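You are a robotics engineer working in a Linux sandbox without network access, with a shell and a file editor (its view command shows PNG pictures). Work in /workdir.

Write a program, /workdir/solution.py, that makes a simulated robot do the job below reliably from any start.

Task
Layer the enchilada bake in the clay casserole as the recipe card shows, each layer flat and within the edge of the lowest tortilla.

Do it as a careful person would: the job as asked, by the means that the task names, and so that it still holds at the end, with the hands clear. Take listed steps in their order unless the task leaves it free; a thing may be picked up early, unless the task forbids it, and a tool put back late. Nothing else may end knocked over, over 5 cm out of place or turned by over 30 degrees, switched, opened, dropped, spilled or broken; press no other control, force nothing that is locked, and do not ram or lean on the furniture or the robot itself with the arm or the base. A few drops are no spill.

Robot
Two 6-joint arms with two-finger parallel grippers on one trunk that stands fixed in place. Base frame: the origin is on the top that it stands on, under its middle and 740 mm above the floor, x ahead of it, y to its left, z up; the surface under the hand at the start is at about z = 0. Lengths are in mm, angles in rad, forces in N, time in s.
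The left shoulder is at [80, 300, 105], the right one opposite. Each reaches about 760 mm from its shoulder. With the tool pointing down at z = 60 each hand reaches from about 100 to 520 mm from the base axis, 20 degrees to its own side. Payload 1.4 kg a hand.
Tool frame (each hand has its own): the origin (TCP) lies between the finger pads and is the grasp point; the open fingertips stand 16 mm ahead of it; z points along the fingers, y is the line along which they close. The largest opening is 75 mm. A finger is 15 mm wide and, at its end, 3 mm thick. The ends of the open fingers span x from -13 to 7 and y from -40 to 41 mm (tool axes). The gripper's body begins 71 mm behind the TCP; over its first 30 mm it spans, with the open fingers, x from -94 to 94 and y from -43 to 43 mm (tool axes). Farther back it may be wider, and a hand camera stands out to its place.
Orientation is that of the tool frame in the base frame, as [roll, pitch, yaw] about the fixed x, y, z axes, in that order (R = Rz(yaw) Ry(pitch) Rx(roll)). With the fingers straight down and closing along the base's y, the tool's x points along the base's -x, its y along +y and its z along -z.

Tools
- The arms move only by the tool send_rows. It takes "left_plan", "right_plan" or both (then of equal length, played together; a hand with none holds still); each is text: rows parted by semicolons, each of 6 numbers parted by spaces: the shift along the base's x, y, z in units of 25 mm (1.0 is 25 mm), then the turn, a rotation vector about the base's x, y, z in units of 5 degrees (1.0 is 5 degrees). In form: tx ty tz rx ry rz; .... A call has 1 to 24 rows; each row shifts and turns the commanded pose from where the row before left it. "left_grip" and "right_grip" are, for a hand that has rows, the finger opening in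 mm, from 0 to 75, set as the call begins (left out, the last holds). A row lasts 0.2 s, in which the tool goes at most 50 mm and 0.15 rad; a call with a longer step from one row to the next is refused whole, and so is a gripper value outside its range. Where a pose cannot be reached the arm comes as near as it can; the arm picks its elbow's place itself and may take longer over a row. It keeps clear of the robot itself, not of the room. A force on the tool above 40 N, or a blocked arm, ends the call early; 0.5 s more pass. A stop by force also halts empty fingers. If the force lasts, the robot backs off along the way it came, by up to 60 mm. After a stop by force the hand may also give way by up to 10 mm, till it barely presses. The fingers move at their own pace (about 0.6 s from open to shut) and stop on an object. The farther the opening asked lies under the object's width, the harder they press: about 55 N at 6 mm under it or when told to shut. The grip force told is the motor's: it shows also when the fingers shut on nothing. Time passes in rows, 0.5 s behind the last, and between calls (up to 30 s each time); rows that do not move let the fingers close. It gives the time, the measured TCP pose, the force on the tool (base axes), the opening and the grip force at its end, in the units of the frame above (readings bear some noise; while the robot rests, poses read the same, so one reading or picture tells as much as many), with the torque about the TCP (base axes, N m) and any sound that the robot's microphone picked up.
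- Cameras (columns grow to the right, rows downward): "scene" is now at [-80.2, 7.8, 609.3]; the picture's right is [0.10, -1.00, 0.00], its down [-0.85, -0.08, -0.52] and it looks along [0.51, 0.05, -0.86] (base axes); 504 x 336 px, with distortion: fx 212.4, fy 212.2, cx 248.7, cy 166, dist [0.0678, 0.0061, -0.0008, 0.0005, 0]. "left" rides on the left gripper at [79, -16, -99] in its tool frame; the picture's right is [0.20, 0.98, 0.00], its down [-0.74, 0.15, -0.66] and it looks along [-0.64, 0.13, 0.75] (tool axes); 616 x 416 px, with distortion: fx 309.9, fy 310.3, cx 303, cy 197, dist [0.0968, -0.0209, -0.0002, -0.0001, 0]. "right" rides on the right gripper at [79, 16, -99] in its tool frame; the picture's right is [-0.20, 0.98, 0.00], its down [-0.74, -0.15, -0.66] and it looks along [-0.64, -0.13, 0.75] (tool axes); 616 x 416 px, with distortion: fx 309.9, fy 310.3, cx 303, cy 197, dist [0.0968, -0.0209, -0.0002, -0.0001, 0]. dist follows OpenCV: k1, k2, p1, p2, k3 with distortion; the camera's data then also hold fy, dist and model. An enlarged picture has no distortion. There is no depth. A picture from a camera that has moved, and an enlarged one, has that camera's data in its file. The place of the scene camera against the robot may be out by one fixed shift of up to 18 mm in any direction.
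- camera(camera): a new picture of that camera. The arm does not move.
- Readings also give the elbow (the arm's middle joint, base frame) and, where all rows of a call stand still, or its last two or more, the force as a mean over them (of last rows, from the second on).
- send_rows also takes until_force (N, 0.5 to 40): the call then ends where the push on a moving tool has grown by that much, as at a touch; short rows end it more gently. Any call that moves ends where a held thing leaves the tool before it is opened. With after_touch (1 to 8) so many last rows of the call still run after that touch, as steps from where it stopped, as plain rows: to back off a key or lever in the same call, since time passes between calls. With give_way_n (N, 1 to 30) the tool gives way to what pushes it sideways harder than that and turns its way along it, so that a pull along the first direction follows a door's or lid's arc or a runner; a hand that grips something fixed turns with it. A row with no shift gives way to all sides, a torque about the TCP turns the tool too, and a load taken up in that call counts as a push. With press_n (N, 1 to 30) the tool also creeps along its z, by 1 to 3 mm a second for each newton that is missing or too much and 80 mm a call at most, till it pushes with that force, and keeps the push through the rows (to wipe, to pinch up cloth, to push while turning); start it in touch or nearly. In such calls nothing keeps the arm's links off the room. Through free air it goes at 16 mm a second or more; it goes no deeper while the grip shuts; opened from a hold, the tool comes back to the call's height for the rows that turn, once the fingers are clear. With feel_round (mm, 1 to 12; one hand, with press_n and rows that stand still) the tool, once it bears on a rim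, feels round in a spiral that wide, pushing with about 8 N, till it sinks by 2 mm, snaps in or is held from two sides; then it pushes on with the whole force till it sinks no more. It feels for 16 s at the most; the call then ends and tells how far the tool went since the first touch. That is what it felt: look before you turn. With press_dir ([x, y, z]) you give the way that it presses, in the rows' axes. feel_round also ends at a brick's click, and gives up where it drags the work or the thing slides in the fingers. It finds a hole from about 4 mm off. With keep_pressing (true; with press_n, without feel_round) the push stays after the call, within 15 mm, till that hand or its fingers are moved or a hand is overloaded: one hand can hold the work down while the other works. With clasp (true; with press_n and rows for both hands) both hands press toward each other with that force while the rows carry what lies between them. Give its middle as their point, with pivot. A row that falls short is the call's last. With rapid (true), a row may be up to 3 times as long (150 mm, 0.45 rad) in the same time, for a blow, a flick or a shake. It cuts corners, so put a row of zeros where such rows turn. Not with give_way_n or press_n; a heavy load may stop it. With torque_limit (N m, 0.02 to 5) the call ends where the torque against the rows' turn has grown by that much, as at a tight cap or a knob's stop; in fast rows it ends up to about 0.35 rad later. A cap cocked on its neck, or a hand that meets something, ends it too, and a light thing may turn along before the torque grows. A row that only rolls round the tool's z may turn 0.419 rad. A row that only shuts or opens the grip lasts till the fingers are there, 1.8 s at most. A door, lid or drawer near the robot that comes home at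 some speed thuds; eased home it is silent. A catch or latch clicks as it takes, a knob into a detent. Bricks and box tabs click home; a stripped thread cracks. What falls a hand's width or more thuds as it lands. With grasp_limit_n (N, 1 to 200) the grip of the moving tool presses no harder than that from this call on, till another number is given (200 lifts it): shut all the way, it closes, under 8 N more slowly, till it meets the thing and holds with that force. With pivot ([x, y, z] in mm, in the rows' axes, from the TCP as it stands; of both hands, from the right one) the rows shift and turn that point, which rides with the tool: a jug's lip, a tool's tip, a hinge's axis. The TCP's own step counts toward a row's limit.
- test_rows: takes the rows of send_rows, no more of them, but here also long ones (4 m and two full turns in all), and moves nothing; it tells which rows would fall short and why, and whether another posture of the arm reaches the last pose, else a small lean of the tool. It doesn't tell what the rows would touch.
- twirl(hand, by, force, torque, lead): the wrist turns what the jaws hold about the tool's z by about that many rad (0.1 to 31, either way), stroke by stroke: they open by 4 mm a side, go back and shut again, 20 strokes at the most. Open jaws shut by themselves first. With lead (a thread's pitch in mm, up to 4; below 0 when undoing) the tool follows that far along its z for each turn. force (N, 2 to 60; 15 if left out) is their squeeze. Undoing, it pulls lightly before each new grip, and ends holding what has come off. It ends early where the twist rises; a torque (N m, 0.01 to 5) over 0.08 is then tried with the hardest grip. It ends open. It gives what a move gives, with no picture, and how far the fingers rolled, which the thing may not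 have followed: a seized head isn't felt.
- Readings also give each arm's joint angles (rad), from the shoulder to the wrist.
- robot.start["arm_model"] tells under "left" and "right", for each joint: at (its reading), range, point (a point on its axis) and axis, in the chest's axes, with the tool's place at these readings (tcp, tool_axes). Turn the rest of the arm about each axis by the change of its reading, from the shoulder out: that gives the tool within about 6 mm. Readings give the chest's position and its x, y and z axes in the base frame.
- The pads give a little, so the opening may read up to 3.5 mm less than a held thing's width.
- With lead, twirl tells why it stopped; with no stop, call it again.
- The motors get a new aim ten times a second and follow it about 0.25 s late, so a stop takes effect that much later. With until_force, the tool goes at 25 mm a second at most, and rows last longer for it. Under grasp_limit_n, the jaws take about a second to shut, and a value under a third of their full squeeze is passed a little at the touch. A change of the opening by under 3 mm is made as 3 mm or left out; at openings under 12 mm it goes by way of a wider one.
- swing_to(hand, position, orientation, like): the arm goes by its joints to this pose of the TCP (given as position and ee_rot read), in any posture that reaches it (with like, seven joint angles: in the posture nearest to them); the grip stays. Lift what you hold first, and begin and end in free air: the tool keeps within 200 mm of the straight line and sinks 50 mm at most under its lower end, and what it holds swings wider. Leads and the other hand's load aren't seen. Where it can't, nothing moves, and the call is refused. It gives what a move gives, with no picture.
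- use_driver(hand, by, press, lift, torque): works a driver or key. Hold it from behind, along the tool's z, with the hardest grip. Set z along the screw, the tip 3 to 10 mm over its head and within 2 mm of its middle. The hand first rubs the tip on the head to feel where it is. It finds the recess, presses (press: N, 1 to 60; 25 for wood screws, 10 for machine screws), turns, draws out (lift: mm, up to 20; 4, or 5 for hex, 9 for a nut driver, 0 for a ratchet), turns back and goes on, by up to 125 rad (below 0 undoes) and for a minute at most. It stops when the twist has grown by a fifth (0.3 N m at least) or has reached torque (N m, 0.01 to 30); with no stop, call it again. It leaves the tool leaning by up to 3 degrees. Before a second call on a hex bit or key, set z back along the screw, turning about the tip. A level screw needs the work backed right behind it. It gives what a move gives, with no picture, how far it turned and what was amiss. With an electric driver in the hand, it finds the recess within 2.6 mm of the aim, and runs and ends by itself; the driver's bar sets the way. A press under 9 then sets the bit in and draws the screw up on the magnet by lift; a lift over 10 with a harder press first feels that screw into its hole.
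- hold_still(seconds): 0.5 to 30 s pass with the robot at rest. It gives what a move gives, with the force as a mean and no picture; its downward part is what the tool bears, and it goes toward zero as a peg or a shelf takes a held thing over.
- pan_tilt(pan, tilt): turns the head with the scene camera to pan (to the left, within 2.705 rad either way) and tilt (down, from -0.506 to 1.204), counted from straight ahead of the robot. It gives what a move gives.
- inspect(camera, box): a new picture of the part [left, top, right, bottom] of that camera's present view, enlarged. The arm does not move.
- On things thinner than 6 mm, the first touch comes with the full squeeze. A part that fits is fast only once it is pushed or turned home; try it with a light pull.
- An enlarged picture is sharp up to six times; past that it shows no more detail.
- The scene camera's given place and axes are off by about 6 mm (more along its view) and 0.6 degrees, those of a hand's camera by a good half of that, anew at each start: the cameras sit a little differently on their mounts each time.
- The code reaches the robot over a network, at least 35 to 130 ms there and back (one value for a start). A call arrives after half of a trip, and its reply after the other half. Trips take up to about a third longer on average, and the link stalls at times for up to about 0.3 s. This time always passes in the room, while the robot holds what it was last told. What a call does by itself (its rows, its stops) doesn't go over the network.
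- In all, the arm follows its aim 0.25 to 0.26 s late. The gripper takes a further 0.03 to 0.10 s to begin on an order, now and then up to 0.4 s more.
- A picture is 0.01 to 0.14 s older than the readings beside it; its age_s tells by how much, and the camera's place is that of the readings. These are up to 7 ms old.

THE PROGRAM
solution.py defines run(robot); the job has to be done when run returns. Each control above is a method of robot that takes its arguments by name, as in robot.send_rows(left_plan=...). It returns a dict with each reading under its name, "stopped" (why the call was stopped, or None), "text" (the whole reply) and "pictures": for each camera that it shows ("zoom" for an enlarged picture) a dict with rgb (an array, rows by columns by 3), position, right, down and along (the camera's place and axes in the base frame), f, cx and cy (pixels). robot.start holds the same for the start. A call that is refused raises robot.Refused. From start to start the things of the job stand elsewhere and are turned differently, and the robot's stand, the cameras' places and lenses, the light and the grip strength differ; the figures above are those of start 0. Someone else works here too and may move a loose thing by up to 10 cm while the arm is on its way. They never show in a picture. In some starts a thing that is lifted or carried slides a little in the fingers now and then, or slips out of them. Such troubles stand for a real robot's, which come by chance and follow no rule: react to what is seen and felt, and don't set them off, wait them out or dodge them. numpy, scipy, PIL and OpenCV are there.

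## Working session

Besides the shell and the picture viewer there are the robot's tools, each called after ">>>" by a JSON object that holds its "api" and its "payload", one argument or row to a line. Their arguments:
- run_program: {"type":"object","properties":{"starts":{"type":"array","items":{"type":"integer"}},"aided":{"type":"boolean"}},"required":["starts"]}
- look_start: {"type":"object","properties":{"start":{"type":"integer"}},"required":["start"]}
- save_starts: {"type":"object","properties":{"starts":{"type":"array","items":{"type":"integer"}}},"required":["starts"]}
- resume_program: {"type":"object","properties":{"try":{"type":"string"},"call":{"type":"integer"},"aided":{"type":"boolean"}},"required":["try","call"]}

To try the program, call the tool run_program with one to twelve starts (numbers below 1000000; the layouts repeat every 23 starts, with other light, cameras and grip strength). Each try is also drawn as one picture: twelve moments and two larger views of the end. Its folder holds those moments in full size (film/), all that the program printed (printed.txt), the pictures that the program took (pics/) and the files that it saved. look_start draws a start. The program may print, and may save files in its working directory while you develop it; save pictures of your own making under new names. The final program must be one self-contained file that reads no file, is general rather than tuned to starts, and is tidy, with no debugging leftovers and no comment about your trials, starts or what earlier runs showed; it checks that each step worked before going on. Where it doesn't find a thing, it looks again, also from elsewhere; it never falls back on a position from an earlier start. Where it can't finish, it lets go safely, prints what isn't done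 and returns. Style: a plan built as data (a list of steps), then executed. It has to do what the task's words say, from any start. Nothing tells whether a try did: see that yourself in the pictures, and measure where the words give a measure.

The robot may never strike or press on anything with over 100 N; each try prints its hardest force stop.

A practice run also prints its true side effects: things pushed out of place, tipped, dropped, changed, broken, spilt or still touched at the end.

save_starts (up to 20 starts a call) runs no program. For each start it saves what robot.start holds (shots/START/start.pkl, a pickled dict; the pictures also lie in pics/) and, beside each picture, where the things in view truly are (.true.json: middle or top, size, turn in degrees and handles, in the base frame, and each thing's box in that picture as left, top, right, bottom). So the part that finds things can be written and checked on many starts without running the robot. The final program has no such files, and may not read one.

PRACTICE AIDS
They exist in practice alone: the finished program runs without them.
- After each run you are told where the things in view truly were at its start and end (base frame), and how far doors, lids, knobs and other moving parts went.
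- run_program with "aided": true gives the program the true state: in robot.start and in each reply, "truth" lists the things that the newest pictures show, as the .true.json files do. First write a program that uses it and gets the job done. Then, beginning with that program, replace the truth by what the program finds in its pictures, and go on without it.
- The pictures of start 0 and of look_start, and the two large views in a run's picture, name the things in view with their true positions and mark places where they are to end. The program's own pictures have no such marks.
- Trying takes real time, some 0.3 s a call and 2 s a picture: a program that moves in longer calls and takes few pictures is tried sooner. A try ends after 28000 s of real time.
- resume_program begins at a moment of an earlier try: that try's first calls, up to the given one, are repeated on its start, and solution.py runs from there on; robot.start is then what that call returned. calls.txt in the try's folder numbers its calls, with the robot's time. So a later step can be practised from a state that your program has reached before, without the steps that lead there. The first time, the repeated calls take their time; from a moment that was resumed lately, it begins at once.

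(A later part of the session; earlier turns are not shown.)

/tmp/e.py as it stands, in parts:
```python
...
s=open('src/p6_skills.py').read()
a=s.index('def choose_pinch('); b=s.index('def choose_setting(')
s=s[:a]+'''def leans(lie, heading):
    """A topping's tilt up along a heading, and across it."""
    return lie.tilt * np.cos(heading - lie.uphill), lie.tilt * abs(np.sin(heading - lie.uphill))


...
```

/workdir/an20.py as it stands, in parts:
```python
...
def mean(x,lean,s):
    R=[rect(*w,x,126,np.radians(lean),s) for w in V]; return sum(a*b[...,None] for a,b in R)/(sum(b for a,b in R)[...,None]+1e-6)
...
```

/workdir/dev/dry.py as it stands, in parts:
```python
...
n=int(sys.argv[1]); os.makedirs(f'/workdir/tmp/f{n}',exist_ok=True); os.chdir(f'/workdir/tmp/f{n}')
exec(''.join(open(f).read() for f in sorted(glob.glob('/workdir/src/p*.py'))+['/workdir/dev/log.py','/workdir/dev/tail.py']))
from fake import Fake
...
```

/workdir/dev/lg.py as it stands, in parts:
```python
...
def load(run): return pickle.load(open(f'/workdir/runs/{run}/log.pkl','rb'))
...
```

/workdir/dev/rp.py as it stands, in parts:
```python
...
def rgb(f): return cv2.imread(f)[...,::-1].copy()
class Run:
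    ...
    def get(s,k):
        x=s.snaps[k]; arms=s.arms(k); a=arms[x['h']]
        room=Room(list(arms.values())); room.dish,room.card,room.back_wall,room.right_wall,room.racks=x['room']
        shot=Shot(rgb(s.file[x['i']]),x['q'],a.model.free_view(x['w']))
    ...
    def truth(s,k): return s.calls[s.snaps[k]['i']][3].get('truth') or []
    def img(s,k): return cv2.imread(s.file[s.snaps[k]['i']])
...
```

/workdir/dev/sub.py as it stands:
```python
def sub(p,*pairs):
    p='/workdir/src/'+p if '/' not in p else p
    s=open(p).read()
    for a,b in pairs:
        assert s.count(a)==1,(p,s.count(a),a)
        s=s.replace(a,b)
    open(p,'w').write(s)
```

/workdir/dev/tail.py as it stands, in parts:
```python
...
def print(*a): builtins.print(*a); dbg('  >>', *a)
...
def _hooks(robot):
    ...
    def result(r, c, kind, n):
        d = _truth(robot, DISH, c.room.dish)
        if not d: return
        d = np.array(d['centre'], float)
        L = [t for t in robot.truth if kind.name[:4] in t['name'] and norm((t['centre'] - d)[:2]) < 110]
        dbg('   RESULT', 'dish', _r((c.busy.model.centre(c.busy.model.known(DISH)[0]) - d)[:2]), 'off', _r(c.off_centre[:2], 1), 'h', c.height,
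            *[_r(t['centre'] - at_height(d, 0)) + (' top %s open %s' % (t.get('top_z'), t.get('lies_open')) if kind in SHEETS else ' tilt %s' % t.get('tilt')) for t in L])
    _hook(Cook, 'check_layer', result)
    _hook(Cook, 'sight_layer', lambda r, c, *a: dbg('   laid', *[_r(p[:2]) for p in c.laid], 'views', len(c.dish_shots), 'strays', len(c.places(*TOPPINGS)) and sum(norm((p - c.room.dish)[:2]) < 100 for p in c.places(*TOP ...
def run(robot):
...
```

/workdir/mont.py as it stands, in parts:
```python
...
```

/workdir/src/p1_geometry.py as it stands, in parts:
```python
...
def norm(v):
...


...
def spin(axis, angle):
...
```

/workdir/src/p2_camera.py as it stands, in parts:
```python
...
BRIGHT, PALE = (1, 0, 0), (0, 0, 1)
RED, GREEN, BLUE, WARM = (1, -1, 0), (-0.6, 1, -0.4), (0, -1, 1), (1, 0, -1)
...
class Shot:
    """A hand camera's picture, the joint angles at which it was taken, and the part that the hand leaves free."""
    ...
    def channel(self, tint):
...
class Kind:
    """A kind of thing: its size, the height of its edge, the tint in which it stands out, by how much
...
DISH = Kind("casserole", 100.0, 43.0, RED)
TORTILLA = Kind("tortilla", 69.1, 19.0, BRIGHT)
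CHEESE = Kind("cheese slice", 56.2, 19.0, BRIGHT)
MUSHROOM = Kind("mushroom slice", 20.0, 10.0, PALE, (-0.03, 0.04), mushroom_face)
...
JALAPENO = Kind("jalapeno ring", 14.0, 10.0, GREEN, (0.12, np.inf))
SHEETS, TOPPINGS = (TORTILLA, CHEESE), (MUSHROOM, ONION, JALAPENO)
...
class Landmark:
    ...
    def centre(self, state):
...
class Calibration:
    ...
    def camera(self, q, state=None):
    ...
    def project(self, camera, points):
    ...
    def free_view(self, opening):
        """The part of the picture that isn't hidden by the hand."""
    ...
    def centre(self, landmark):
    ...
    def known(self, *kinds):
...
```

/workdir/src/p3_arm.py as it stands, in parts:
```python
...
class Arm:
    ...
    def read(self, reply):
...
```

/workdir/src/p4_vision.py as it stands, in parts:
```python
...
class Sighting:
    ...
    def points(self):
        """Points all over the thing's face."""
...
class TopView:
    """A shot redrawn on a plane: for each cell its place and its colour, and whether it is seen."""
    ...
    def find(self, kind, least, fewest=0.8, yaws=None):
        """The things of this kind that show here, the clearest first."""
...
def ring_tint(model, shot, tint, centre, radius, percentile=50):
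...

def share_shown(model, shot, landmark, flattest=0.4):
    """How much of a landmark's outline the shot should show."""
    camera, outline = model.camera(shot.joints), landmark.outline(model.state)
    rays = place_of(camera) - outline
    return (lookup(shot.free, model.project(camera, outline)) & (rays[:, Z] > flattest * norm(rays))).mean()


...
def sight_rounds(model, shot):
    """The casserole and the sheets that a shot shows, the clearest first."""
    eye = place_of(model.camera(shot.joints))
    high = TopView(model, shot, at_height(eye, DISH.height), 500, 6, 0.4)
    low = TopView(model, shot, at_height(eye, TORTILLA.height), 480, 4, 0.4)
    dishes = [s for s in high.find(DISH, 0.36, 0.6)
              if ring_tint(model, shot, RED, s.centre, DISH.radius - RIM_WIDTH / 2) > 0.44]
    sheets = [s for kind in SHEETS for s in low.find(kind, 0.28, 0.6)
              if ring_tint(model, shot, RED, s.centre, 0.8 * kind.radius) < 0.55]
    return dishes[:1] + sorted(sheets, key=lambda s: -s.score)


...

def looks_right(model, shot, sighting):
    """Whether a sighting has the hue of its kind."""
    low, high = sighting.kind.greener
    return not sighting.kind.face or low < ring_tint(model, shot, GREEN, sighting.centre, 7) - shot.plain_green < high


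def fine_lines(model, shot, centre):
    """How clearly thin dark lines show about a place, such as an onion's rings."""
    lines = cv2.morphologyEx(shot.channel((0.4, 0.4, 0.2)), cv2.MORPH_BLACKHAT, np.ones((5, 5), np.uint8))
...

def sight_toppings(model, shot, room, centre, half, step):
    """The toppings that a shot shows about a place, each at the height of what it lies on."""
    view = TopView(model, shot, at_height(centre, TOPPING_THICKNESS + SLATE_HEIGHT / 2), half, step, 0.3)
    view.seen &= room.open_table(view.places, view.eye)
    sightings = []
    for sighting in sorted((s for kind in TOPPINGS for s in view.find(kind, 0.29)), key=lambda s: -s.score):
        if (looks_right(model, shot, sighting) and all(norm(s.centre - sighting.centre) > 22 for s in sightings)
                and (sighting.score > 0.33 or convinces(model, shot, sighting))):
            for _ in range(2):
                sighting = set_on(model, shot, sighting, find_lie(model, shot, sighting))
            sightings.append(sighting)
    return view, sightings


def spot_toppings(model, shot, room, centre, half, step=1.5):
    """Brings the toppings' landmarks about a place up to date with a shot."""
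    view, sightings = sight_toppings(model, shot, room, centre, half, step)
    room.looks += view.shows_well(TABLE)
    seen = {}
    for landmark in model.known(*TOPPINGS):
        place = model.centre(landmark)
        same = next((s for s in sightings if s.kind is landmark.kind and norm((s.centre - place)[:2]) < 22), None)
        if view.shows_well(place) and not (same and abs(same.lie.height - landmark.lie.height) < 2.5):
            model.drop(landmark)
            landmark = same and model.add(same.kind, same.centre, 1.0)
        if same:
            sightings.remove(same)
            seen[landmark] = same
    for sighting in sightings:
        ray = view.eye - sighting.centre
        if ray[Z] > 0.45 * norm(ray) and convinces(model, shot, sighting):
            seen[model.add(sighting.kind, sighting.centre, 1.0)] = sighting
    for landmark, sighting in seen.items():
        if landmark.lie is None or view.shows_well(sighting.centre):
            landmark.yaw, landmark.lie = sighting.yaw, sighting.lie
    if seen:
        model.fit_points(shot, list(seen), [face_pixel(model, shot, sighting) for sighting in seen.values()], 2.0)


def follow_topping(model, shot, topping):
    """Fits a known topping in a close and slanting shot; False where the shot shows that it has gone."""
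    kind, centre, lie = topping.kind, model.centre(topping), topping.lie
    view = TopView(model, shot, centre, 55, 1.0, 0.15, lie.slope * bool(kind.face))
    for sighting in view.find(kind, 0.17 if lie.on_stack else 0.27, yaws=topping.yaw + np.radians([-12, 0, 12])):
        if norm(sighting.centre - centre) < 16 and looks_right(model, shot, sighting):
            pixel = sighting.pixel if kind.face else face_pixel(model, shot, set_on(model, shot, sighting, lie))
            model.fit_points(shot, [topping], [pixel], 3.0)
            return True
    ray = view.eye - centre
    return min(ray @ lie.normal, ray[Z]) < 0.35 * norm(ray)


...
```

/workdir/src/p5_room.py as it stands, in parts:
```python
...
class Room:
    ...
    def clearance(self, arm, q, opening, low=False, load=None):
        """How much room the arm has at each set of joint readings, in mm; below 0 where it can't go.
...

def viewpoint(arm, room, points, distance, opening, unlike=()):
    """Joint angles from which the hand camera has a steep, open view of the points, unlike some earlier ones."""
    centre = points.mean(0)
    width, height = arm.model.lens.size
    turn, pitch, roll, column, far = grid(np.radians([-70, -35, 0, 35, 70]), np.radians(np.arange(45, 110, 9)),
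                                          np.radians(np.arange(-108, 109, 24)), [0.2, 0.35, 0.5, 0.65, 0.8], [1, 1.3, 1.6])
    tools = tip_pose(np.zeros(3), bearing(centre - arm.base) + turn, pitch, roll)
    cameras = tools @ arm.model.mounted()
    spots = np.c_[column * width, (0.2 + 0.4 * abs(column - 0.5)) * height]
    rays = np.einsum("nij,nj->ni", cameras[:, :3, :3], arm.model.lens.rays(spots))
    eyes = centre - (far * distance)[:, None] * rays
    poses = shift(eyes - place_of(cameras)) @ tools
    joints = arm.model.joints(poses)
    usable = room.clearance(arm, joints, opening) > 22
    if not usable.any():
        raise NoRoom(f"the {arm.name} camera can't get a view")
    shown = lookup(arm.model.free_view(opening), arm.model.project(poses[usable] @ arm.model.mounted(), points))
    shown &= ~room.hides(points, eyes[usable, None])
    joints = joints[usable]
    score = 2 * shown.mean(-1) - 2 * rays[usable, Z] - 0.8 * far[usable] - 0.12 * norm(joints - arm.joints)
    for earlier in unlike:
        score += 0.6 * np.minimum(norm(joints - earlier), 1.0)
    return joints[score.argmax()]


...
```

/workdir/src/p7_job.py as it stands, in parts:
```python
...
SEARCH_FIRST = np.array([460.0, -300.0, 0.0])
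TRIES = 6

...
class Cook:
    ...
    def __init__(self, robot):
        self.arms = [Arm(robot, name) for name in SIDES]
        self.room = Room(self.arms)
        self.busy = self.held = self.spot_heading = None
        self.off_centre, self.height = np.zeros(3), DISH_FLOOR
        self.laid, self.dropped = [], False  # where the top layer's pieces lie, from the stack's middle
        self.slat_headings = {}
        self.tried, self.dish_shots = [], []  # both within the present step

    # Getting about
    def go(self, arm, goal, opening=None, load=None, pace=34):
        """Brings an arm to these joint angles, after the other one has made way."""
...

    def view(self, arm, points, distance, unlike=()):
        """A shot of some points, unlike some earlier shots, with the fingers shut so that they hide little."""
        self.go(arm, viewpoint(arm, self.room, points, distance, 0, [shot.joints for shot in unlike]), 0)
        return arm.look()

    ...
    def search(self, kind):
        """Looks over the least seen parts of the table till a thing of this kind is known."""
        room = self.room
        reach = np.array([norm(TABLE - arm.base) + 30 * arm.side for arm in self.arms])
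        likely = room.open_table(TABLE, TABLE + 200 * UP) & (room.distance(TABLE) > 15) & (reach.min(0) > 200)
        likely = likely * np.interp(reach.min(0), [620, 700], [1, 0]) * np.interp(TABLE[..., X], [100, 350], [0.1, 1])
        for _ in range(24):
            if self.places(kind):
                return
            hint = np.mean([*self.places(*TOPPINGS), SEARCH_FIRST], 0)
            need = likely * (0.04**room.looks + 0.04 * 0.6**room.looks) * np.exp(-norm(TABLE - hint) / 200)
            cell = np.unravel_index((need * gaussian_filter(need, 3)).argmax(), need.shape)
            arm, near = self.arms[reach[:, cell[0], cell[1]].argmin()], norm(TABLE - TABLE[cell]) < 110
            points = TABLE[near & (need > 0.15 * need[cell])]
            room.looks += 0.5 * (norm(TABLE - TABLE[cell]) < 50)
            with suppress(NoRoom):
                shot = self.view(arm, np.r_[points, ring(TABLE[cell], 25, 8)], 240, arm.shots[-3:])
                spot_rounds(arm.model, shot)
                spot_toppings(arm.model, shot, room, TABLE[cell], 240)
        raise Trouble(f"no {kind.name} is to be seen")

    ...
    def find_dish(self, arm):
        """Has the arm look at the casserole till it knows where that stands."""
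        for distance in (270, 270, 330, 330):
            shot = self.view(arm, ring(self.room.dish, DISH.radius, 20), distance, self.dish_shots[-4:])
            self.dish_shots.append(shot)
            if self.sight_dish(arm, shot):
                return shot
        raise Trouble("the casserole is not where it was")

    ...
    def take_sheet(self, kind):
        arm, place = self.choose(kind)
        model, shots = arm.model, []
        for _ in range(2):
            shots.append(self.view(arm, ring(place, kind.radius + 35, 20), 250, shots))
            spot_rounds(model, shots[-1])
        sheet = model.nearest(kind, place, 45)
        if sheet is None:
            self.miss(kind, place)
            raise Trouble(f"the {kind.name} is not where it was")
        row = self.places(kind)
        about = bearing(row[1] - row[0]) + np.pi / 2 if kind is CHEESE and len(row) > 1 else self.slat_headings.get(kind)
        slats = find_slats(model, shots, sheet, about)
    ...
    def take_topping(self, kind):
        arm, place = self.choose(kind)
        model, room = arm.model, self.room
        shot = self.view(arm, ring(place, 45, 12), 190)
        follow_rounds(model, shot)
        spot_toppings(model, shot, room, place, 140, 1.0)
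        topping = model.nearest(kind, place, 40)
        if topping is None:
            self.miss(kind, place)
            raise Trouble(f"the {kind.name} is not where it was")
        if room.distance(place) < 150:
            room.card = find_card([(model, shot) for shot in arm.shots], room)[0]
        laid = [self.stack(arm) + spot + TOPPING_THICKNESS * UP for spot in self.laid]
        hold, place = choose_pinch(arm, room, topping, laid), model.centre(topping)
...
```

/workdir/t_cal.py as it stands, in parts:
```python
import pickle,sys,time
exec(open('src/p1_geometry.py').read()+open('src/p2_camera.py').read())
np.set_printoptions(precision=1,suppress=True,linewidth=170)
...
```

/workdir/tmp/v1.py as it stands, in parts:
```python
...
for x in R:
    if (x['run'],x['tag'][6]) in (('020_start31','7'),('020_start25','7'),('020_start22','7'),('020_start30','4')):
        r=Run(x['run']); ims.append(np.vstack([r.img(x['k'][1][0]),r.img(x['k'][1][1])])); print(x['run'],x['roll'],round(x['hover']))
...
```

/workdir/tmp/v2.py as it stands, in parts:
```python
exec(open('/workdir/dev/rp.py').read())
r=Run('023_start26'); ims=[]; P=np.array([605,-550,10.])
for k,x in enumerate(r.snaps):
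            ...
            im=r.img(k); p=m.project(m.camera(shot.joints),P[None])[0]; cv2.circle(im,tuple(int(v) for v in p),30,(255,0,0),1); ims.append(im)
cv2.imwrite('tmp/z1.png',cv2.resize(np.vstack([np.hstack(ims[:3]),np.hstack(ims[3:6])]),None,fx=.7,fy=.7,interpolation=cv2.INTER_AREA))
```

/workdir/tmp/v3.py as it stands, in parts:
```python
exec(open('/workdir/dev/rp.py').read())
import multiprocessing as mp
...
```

```bash
cd /workdir && cat > tmp/v4.py <<'E'
exec(open('/workdir/dev/rp.py').read())
ims=[];tv=[]
for n,k,kind in (('023_start26',55,MUSHROOM),('020_start22',42,MUSHROOM),('020_start22',34,MUSHROOM)):
    r=Run(n); a,room,shot,x=r.get(k); m=a.model; l=min(m.known(kind),key=lambda l:norm(m.centre(l)-a.tip))
    im=r.img(k); p=m.project(m.camera(shot.joints),m.centre(l)[None])[0]; cv2.circle(im,tuple(int(v) for v in p),2,(255,0,0),-1); ims.append(im[:300,100:516])
    v=TopView(m,shot,m.centre(l),55,1.0,.15,l.lie.slope); c=v.channel(PALE); c=np.uint8(np.clip((c-np.median(c[v.seen]))*200+128,0,255)*v.seen)
    tv.append(np.hstack([cv2.resize(np.uint8(v.rgb*v.seen[...,None])[...,::-1],(208,208)),cv2.resize(np.dstack([c]*3),(208,208))]))
    print(n,np.degrees(l.yaw),[(t['centre'],t['yaw']) for t in r.truth(k) if 'mush' in t['name']][:2],m.centre(l),[(round(float(s.score),2),s.centre-m.centre(l),round(np.degrees(s.yaw))) for s in v.find(kind,.1)[:2]])
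cv2.imwrite('tmp/z1.png',np.vstack([np.hstack(ims),np.hstack(tv)]))
E
python3 tmp/v4.py
```

```text
023_start26 252.0 [([422.0, -748.0, 5.0], -170.0), ([611.0, -557.0, 5.0], -108.0)] [ 604.8 -549.8    9.8] [(0.34, array([-12.7,  10.7,   0. ]), 240)]
020_start22 24.000000000000004 [([282.0, 98.0, 16.0], -46.0), ([401.0, -321.0, 13.0], 30.0)] [ 399.3 -321.3   18. ] [(0.28, array([18.5, 27.6, 12.1]), 36), (0.21, array([-15.5,  -8.4,  -8.5]), 180)]
020_start22 24.000000000000004 [([529.0, -398.0, 5.0], -121.0), ([401.0, -321.0, 13.0], 30.0)] [ 400.5 -320.4   13.9] [(0.3, array([37.3, 29. ,  6.3]), 144), (0.2, array([-16.8, -14.3,  -2.8]), 36)]
```

View /workdir/tmp/z1.png

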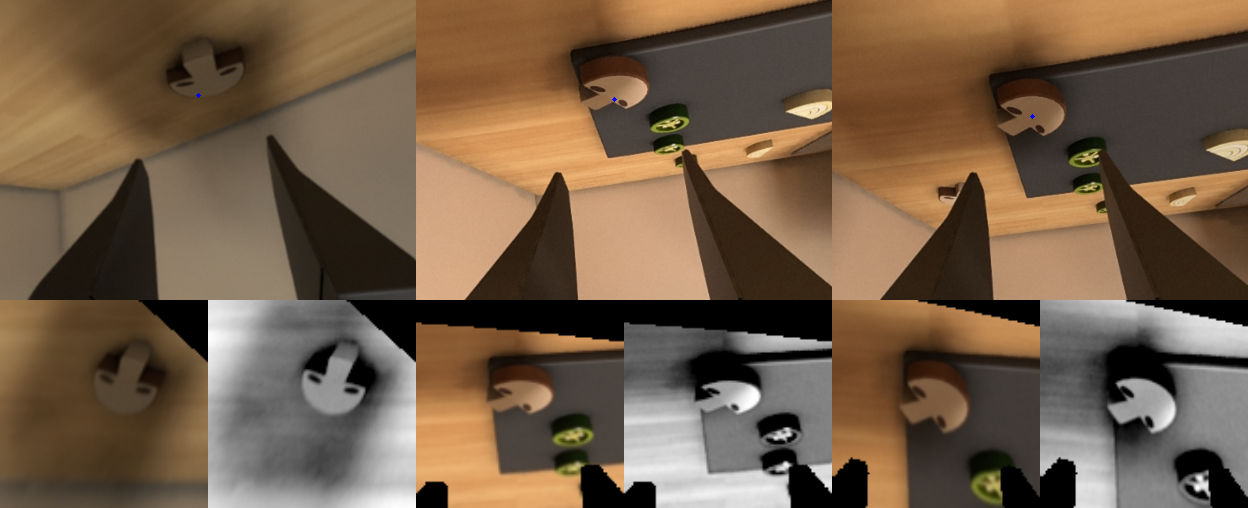

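```bash
cd /workdir && cat > tmp/v5.py <<'E'
exec(open('/workdir/dev/rp.py').read())
import multiprocessing as mp
def one(name):
    r=Run(name); out=[]
    ks=[k for k,x in enumerate(r.snaps) if x['step'].startswith('look')]; T=sum((r.truth(k) for k in ks),[])
    arms=r.arms(ks[-1]+8)
    for k in ks+[k for k,x in enumerate(r.snaps) if x['fn'][:2]==['view','take_sheet']][:4]:
        x=r.snaps[k]; m=arms[x['h']].model; shot=Shot(rgb(r.file[x['i']]),x['q'],m.free_view(x['w']))
        for s in sight_rounds(m,shot):
            if s.kind is DISH: continue
            t=[t['name'] for t in T if ('tort' in t['name'] or 'chee' in t['name']) and norm((t['centre']-s.centre)[:2])<30]
            g=np.nanmedian([ring_tint(m,shot,GREEN,s.centre,q*s.kind.radius) for q in (.3,.55)])
            out.append((name,k,s.kind.name[:4],t[0][-8:] if t else '-',g-shot.plain_green,ring_tint(m,shot,GREEN,s.centre,35)-shot.plain_green,s.score))
    return out
if __name__=='__main__':
    N=[os.path.basename(d) for p in ('020','023') for d in sorted(glob.glob(f'/workdir/runs/{p}_start*'))]
    R=sum(mp.Pool(2).map(one,N),[]); np.set_printoptions(precision=3)
    for key in sorted({x[2:4] for x in R}):
        Q=np.array([x[4:] for x in R if x[2:4]==key]); print(key,len(Q),*np.nanpercentile(Q,[0,2,50,98,100],axis=0).T[1:])
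r=Run('023_start26')
for k,x in enumerate(r.snaps[:30]):
    if x['h']=='right' and k>17 and __name__=='__main__': print(k,x['fn'][1][:9],x['state'][:10]*100)
E
python3 tmp/v5.py 2>&1 | grep -v Warn
```

```text
  g=np.nanmedian([ring_tint(m,shot,GREEN,s.centre,q*s.kind.radius) for q in (.3,.55)])
  g=np.nanmedian([ring_tint(m,shot,GREEN,s.centre,q*s.kind.radius) for q in (.3,.55)])
('chee', '-') 10 [-0.03  -0.03   0.018  0.107  0.109] [0.281 0.282 0.302 0.409 0.411]
('chee', 'se slice') 309 [0.07  0.075 0.111 0.134 0.149] [0.28  0.296 0.471 0.533 0.545]
('chee', 'tortilla') 19 [0.012 0.014 0.042 0.066 0.069] [0.28  0.281 0.296 0.327 0.33 ]
('tort', '-') 7 [0.004 0.006 0.029 0.096 0.105] [0.282 0.282 0.295 0.373 0.375]
('tort', 'se slice') 29 [0.078 0.08  0.119 0.133 0.133] [0.281 0.281 0.305 0.343 0.344]
('tort', 'tortilla') 336 [-0.048 -0.035  0.043  0.077  0.088] [0.28  0.29  0.399 0.461 0.482]
18 take_shee [ 0.457  0.227 -0.607 -4.271 -0.335  4.836  1.978  2.169 14.137 10.212]
19 take_shee [ 0.567  0.995 -0.128 -4.989  0.038  6.527  1.922  2.304 15.165 11.571]
20 take_shee [ 0.61   0.39   1.996 -6.51   0.105  6.811  1.798  2.671 14.417 11.181]
21 take_shee [ 0.604  0.384  2.022 -6.568  0.041  6.565  1.773  2.681 14.097 13.358]
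22 add_piece [ 0.601  0.287  2.351 -6.784  0.081  6.543  1.734  2.711 12.807 13.753]
23 add_piece [ 0.546  0.695  0.309 -4.974 -0.242  6.136  1.809  2.515 12.282 13.958]
24 bring [ 0.546  0.695  0.309 -4.974 -0.242  6.136  1.809  2.515 12.282 13.958]
25 add_piece [ 0.534  0.697  0.261 -4.915 -0.167  6.166  1.809  2.509 12.229 13.912]
26 find_dish [ 0.534  0.697  0.261 -4.915 -0.167  6.166  1.809  2.509 12.229 13.912]
27 take_shee [ 0.529  1.095 -0.99  -4.125 -0.037  6.302  2.083  2.319 12.864 13.443]
28 take_shee [ 0.508  1.243 -1.107 -4.029 -0.091  6.317  2.166  2.272 12.58  13.995]
29 add_piece [ 0.482  1.294 -1.387 -3.816 -0.064  6.331  2.284  2.272 12.429 13.829]
```

```bash
cd /workdir && python3 - <<'E'
import sys,pickle; sys.path.insert(0,'dev')
from sub import sub
sub('p2_camera.py',
('TORTILLA = Kind("tortilla", 69.1, 19.0, BRIGHT)','TORTILLA = Kind("tortilla", 69.1, 19.0, BRIGHT, (-np.inf, 0.09))'),
('CHEESE = Kind("cheese slice", 56.2, 19.0, BRIGHT)','CHEESE = Kind("cheese slice", 56.2, 19.0, BRIGHT, (0.055, np.inf))'))
sub('p4_vision.py',
('''def looks_right(model, shot, sighting):
    """Whether a sighting has the hue of its kind."""
    low, high = sighting.kind.greener
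    return not sighting.kind.face or low < ring_tint(model, shot, GREEN, sighting.centre, 7) - shot.plain_green < high


''',''),
('''def share_shown(''','''def looks_right(model, shot, sighting):
    """Whether a sighting has the hue of its kind; a jalapeno ring is found by its hue in the first place."""
    low, high = sighting.kind.greener
    green = ring_tint(model, shot, GREEN, sighting.centre, 35 if sighting.kind in SHEETS else 7)
    return sighting.kind == JALAPENO or low < green - shot.plain_green < high


def share_shown('''),
('''              if ring_tint(model, shot, RED, s.centre, 0.8 * kind.radius) < 0.55]''',
'''              if ring_tint(model, shot, RED, s.centre, 0.8 * kind.radius) < 0.55 and looks_right(model, shot, s)]'''),
('def sight_toppings(model, shot, room, centre, half, step):','def sight_toppings(model, shot, room, centre, half):'),
('SLATE_HEIGHT / 2), half, step, 0.3)','SLATE_HEIGHT / 2), half, 1.5, 0.3)'),
('def spot_toppings(model, shot, room, centre, half, step=1.5):','def spot_toppings(model, shot, room, centre, half):'),
('sight_toppings(model, shot, room, centre, half, step)\n    room','sight_toppings(model, shot, room, centre, half)\n    room'),
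('centre, 55, 1.0, 0.15,','centre, 60, 1.5, 0.15,'),
('if norm(sighting.centre - centre) < 16 and','if norm(sighting.centre - centre) < 24 and'))
sub('p7_job.py',
('TRIES = 6','TRIES = 8'),
('self.tried, self.dish_shots = [], []  # both within the present step','self.tried, self.views = [], []  # both within the present step'),
('self.tried, self.dish_shots = [], []\n                return','self.tried, self.views = [], []\n                return'),
('''    def view(self, arm, points, distance, unlike=()):
        """A shot of some points, unlike some earlier shots, with the fingers shut so that they hide little."""
        self.go(arm, viewpoint(arm, self.room, points, distance, 0, [shot.joints for shot in unlike]), 0)
''','''    def view(self, arm, points, distance):
        """A shot of some points, unlike the last ones of that place, with the fingers shut so that they hide little."""
        centre = points.mean(0)
        earlier = [joints for other, there, joints in self.views if other is arm and norm(there - centre) < 70]
        joints = viewpoint(arm, self.room, points, distance, earlier[-4:])
        self.views.append((arm, centre, joints))
        self.go(arm, joints, 0)
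'''),
(', 240, arm.shots[-3:])',', 240)'),
('''distance, self.dish_shots[-4:])
            self.dish_shots.append(shot)
''','''distance)
'''),
('20), 250, shots))','20), 250))'),
('room, place, 140, 1.0)','room, place, 140)'))
sub('p5_room.py',('def viewpoint(arm, room, points, distance, opening, unlike=()):','def viewpoint(arm, room, points, distance, unlike):'),
('room.clearance(arm, joints, opening) > 22','room.clearance(arm, joints, 0) > 22'),('arm.model.free_view(opening), arm','arm.model.free_view(0), arm'))
sub('dev/tail.py',('len(c.dish_shots)','len(c.views)'))
E
for s in 1 13 19 10 37; do echo "-- $s"; awk '/^== layer [147]/{p=1} /^== layer [23589]/{p=0} /^== layer 6/{p=0} p' runs/023_start$s/dbg.txt | grep -E "edge|held|RESULT" | sed 's/   */ /g; s/top.*//; s/tip.*//; s/edge [a-z]* [^ ]*//; s/off \[[^ ]* w [0-9]*//' | paste - - - | cut -c1-170; done; grep -h -c "laid.* views [2-9]" runs/023_start{1,13,19,10,37}/dbg.txt | xargs
```

```text
-- 1
  hd 10 p 69 r -90  spare 5.0	 held [-51.1,0.8,9.0] 	 RESULT dish [2,-1] off [-9.8,-6.1] h 9.0 [-11,-5,9] 
  hd 10 p 57 r -90  spare 4.9	 held [-49.3,-4.8,9.0] 	 RESULT dish [2,-1] off [-9.8,-6.1] h 23.0 [-11,-6,8] 
  hd 225 p 57 r -90  spare 1.7	 held [-51.0,2.7,9.0] 	 RESULT dish [2,-1] off [-9.8,-6.1] h 37.0 [-7,-6,31] 
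-- 13
  hd 175 p 69 r 90  spare 4.5	 held [-53.6,1.1,9.0] 	 RESULT dish [0,-1] off [-3.6,-3.4] h 9.0 [-4,-3,8] 
  hd 0 p 57 r -90  spare 4.8	 held [-50.1,3.5,9.0] 	 RESULT dish [0,-1] off [-3.6,-3.4] h 23.0 [-4,-3,8] 
  hd 155 p 57 r 90  spare 3.0	 held [-47.5,8.7,9.0] 	 RESULT dish [0,-1] off [-3.6,-3.4] h 37.0 [-4,-3,8] 
-- 19
  hd 180 p 69 r -90  spare 4.9	 held [-46.6,14.9,9.0] 	 RESULT dish [-2,1] off [2.6,2.7] h 9.0 [2,3,9] 
  hd 345 p 57 r -90  spare 4.9	 held [-51.1,-8.8,9.0] 	 RESULT dish [-2,1] off [2.6,2.7] h 23.0 [1,3,8] 
  hd 145 p 57 r 90  spare 2.4	 held [-48.1,5.4,9.0] 	 RESULT dish [-2,1] off [2.6,2.7] h 37.0 [1,3,8] 
-- 10
  hd 185 p 69 r -90  spare 4.5	 held [-56.4,5.2,9.0] 	 RESULT dish [0,-1] off [-13.1,-1.3] h 9.0 [-14,-1,8] 
  hd 5 p 57 r -90  spare 5.0	 held [-51.5,0.2,9.0] 	 RESULT dish [0,-1] off [-13.1,-1.3] h 23.0 [-14,-1,8] 
  hd 155 p 57 r 90  spare 2.2	 held [-53.5,7.0,9.0] 	 RESULT dish [0,-1] off [-13.1,-1.3] h 37.0 [-14,-1,8] 
-- 37
  hd 220 p 57 r -90  spare 3.0	 held [-47.6,-4.1,9.0] 	 RESULT dish [-3,0] off [-1.5,4.0] h 9.0 [-3,4,8] 
  hd 15 p 57 r 90  spare 4.6	 held [-55.8,5.6,9.0] 	 RESULT dish [-3,0] off [-1.5,4.0] h 23.0 [-3,4,8] 
  hd 165 p 57 r 90  spare 2.4	 held [-54.0,8.3,9.0] 	 RESULT dish [-3,0] off [-1.5,4.0] h 37.0 [-3,4,8] 
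0 0 0 1 0
```

```bash
cd /workdir && cat > dev/errs.py <<'E'
exec(open('/workdir/dev/rp.py').read())
def rows(name):
    r=Run(name); N=pickle.load(open(r.dir+'/notes.pkl','rb')); out=[]
    for e in [n for n in N if n[0]=='choose_edge']:
        tr=next((n for n in N if n[0]=='choose_trailing' and n[1]>e[1] and n[2]==e[2] and n[6]==5),None)
        if not tr or sum(n[0]=='choose_edge' and n[2]==e[2] for n in N)>1: continue
        L=int(e[2][6]); what='tort' if 'tort' in e[2] else 'chee'
        k=next((k for k,x in enumerate(r.snaps) if x['i']>tr[1] and x['step'].startswith('check')),None)
        if k is None: continue
        T=r.truth(k); d=[np.array(t['centre']) for t in T if 'cass' in t['name']]
        if not d: continue
        S=[t for t in T if what in t['name'] and norm((t['centre']-d[0])[:2])<60]
        if not S: continue
        top=max(S,key=lambda t:t['centre'][2])
        if abs(top['centre'][2]-r.snaps[k]['height'])>9: continue
        err=(top['centre']-d[0]-(r.snaps[k]['off'] if L>1 else 0))@spin(Z,tr[4]['heading'])[:3,:3]
        out.append(dict(run=name,L=L,what=what,arm=e[3],pitch=np.degrees(e[4]['pitch']),roll=np.sign(e[4]['roll']),aside=tr[4]['offset'][1],along=tr[4]['offset'][0],p1=np.degrees(tr[4]['pitch']),hd=np.degrees(e[4]['heading']),hd1=np.degrees(tr[4]['heading']),ex=err[0],ey=err[1]))
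    return out
if __name__=='__main__':
    R=[x for p in sys.argv[1:] for d in sorted(glob.glob(f'/workdir/runs/{p}_start*')) for x in rows(os.path.basename(d))]
    pickle.dump(R,open('/workdir/tmp/errs.pkl','wb')); np.set_printoptions(precision=2)
    for nm,f in (('tort upper 57',lambda x:x['what']=='tort' and x['L']>1 and x['pitch']<62),('tort first 57',lambda x:x['L']==1 and x['pitch']<62),('tort steep',lambda x:x['what']=='tort' and x['pitch']>62),('cheese',lambda x:x['what']=='chee')):
        Q=[x for x in R if f(x)]
        if len(Q)<5: continue
        A=np.array([[1,x['aside'],x['roll'],x['along']-np.mean([y['along'] for y in Q])] for x in Q])
        for key in ('ex','ey'):
            y=np.array([x[key] for x in Q]); c=np.linalg.lstsq(A,y,rcond=None)[0]; res=y-A@c
            print(nm,len(Q),key,'mean %.1f sd %.1f max %.1f'%(y.mean(),y.std(),abs(y).max()),'coef(1,aside,roll,along)',c,'res sd %.1f max %.1f'%(res.std(),abs(res).max()),'n+',int((A[:,2]>0).sum()))
E
python3 dev/errs.py 020 021 022 023
```

```text
tort upper 57 27 ex mean 1.4 sd 3.1 max 6.8 coef(1,aside,roll,along) [ 0.89  0.   -1.    0.87] res sd 2.1 max 5.9 n+ 7
tort upper 57 27 ey mean 0.3 sd 2.6 max 9.1 coef(1,aside,roll,along) [ 0.78 -0.1   0.64 -0.64] res sd 2.1 max 6.1 n+ 7
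tort first 57 15 ex mean 2.4 sd 3.2 max 8.3 coef(1,aside,roll,along) [ 1.29  0.31 -1.29  0.63] res sd 2.9 max 6.9 n+ 0
tort first 57 15 ey mean -0.6 sd 1.6 max 4.8 coef(1,aside,roll,along) [-0.34 -0.08  0.34 -0.39] res sd 1.5 max 4.0 n+ 0
tort steep 19 ex mean 0.2 sd 2.9 max 6.9 coef(1,aside,roll,along) [ 0.59 -0.16 -0.24  0.43] res sd 2.0 max 4.7 n+ 9
tort steep 19 ey mean -3.4 sd 5.7 max 14.4 coef(1,aside,roll,along) [-3.7   0.2   2.04  1.11] res sd 4.1 max 8.4 n+ 9
cheese 59 ex mean 0.5 sd 3.2 max 9.8 coef(1,aside,roll,along) [ 0.42  0.11 -0.25  0.27] res sd 3.0 max 9.7 n+ 31
cheese 59 ey mean -0.2 sd 2.8 max 8.2 coef(1,aside,roll,along) [-0.19  0.01  0.28 -0.31] res sd 2.7 max 7.0 n+ 31
```

```bash
cd /workdir && sed -i "s/ex=err\[0\],ey=err\[1\])/ex=err[0],ey=err[1],pl=e[4]['offset'],n=next(x['w'] for x in r.snaps if x['i']>tr[1]))/" dev/errs.py && python3 dev/errs.py 020 021 022 023 >/dev/null; cat > tmp/e2.py <<'E'
import pickle,numpy as np
np.set_printoptions(precision=2,suppress=True)
R=pickle.load(open('tmp/errs.pkl','rb'))
for x in R:
    if not x['run'].startswith('020'): x['al']=x['along']+2
    else: x['al']=x['along']
for nm,f in (('tort57',lambda x:x['what']=='tort' and x['pitch']<62),('tortU',lambda x:x['what']=='tort' and x['pitch']<62 and x['L']>1),('cheese',lambda x:x['what']=='chee')):
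    Q=[x for x in R if f(x)]; g=lambda k:np.array([x[k] for x in Q]); pl=g('pl')
    dx,dy=g('al')-pl[:,0],g('aside')-pl[:,1]; tx,ty=g('along')-g('ex')-pl[:,0],g('aside')-g('ey')
    print(nm,len(Q),'dx',dx.mean().round(1),dx.std().round(1),'dy',dy.mean().round(1),dy.std().round(1),'true-planned x',tx.mean().round(1),tx.std().round(1),'y',(ty-pl[:,1]).std().round(1))
    for lab,y,A in (('x: 1,dx,p1,first',tx,np.c_[dx*0+1,dx,g('p1')-58,g('L')==1]),('y: 1,plan,dy,roll',ty,np.c_[dx*0+1,pl[:,1],dy,g('roll')])):
        c=np.linalg.lstsq(A,y,rcond=None)[0]; res=y-A@c; print('  ',lab,c,'res',res.std().round(1),abs(res).max().round(1))
for x in R:
    if np.hypot(x['ex'],x['ey'])>7.5 and x['pitch']<62 and x['L']>1: print(x['run'],x['L'],x['arm'],'r',x['roll'],'hd',round(x['hd']),round(x['hd1']),'pl',x['pl'][:2],'meas',round(x['al'],1),round(x['aside'],1),'err',x['ex'].round(1),x['ey'].round(1),'w',x['n'])
E
python3 tmp/e2.py
```

```text
tort57 42 dx 1.1 1.8 dy 0.9 1.8 true-planned x -1.4 2.8 y 2.8
   x: 1,dx,p1,first [-1.97  0.59  0.2  -2.6 ] res 2.6 6.7
   y: 1,plan,dy,roll [-0.63  1.03  1.01 -0.98] res 2.2 7.6
tortU 27 dx 0.9 2.0 dy 0.8 2.0 true-planned x -1.5 2.4 y 2.9
   x: 1,dx,p1,first [-1.87  0.39 -0.35  0.  ] res 2.3 4.8
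   y: 1,plan,dy,roll [-0.58  1.05  0.86 -0.75] res 2.5 7.4
cheese 59 dx -0.3 2.7 dy 0.2 1.8 true-planned x -1.6 3.5 y 3.1
   x: 1,dx,p1,first [-1.89  0.7   0.19  0.  ] res 2.9 10.1
   y: 1,plan,dy,roll [ 0.2   1.05  0.7  -0.07] res 2.8 8.7
020_start14 2 right r -1.0 hd 5 52 pl [-36.45   0.  ] meas -35.0 -1.9 err -8.5 -2.1 w 1.8
023_start10 7 left r 1.0 hd 155 -50 pl [-49.84   3.  ] meas -51.5 7.0 err -4.5 9.1 w 1.6
023_start13 5 right r 1.0 hd 155 58 pl [-36.61   3.  ] meas -40.4 5.1 err -1.9 7.6 w 1.6
023_start37 4 left r 1.0 hd 15 -47 pl [-50.14   3.  ] meas -53.8 5.6 err -6.8 5.9 w 1.8
```

```bash
cd /workdir && grep -h -A3 "== check layer [12]" runs/023_start{1,19}/dbg.txt | grep RESULT | cut -c1-120; python3 dev/checks.py 023 && python3 - <<'E'
exec(open('/workdir/dev/rp.py').read())
r=Run('023_start1'); k=[k for k,x in enumerate(r.snaps) if x['step']=='check layer 1'][0]
print([t for t in r.truth(k) if 'tort' in t['name'] and t['centre'][1]<100])
E
```

```text
   RESULT dish [2,-1] off [-9.8,-6.1] h 9.0 [-11,-5,9] top 17.0 open 1.0
   RESULT dish [-5,-4] off [-9.8,-6.1] h 11.0 [-7,-9,10] top 12.0 open 1.0
   RESULT dish [-2,1] off [2.6,2.7] h 9.0 [2,3,9] top 17.0 open 1.0
   RESULT dish [1,-1] off [2.6,2.7] h 11.0 [2,3,10] top 12.0 open 1.0
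62
[{'name': 'sauced tortilla', 'centre': [273.0, 15.0, 9.0], 'corners': [[212.0, 47.0, 9.0], [241.0, -46.0, 8.0], [328.0, -28.0, 8.0], [311.0, 74.0, 8.0]], 'top_z': 17.0, 'own_corners': [[282.0, -53.0, 8.0], [341.0, 23.0, 8.0], [267.0, 80.0, 17.0], [204.0, 6.0, 8.0]], 'lies_open': 1.0}]
```

View /workdir/tmp/z1.png

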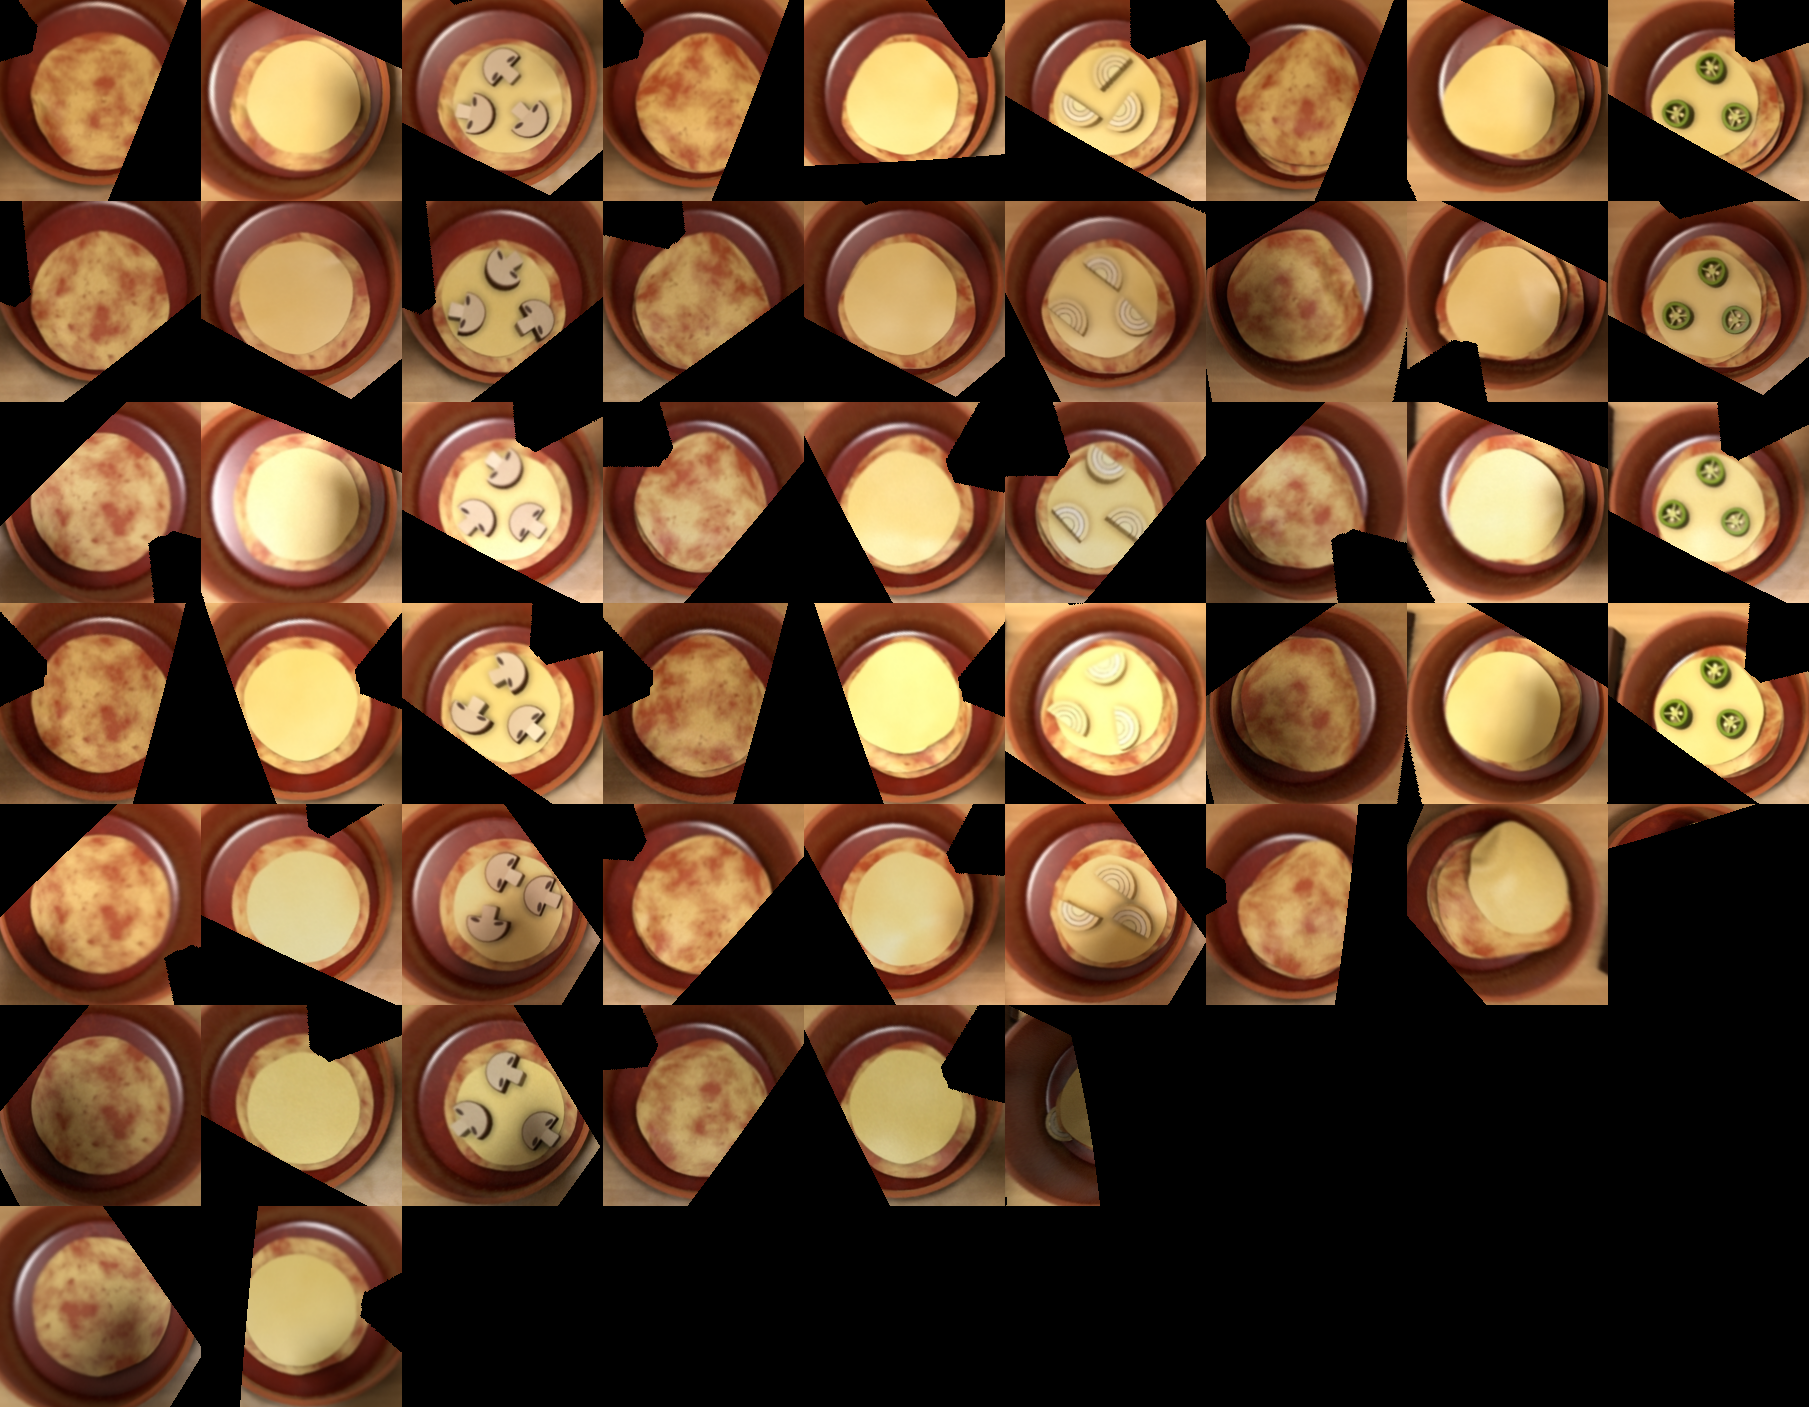

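```bash
cd /workdir && ls && wc -l src/*.py && cat mk.sh && cat dryall.sh
```

```text
an1.py
an10.py
an11.py
an12.py
an13.py
an14.py
an15.py
an16.py
an17.py
an18.py
an19.py
an2.py
an20.py
an21.py
an22.py
an23.py
an24.py
an25.py
an26.py
an27.py
an28.py
an3.py
an30.py
an31.py
an32.py
an33.py
an34.py
an35.py
an36.py
an37.py
an38.py
an39.py
an4.py
an5.py
an6.py
an7.py
an8.py
an9.py
dbg.txt
dev
dry.sh
dryall.sh
exp.py
exp2.py
exp3.py
exp4.py
kin.py
mk.sh
mkx.sh
mont.py
old
pics
runs
shots
solution.py
src
start0
t1.py
t_cal.py
tmp
  204 src/p1_geometry.py
  354 src/p2_camera.py
  159 src/p3_arm.py
  383 src/p4_vision.py
  164 src/p5_room.py
  240 src/p6_skills.py
  439 src/p7_job.py
 1943 total
#!/bin/bash
cat src/p*.py dev/log.py $1 dev/tail.py > solution.py
#!/bin/bash
export OMP_NUM_THREADS=1
seq 0 22 | xargs -P2 -I{} sh -c 'python3 /workdir/dev/dry.py {} >/dev/null 2>&1'
for n in $(seq 0 22); do echo "$n: $(tail -1 /workdir/tmp/f$n/dbg.txt) minp $(grep pinch /workdir/tmp/f$n/dbg.txt | sed 's/.* p \([0-9]*\) .*clear \[\(.*\)\]/\1(\2)/' | sort -n | head -2 | tr '\n' ' ') left $(grep -c 'pinch left' /workdir/tmp/f$n/dbg.txt)"; grep -E ">>|Error" /workdir/tmp/f$n/dbg.txt | grep -v layered | cut -c1-120 | uniq -c | head -5; done
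```

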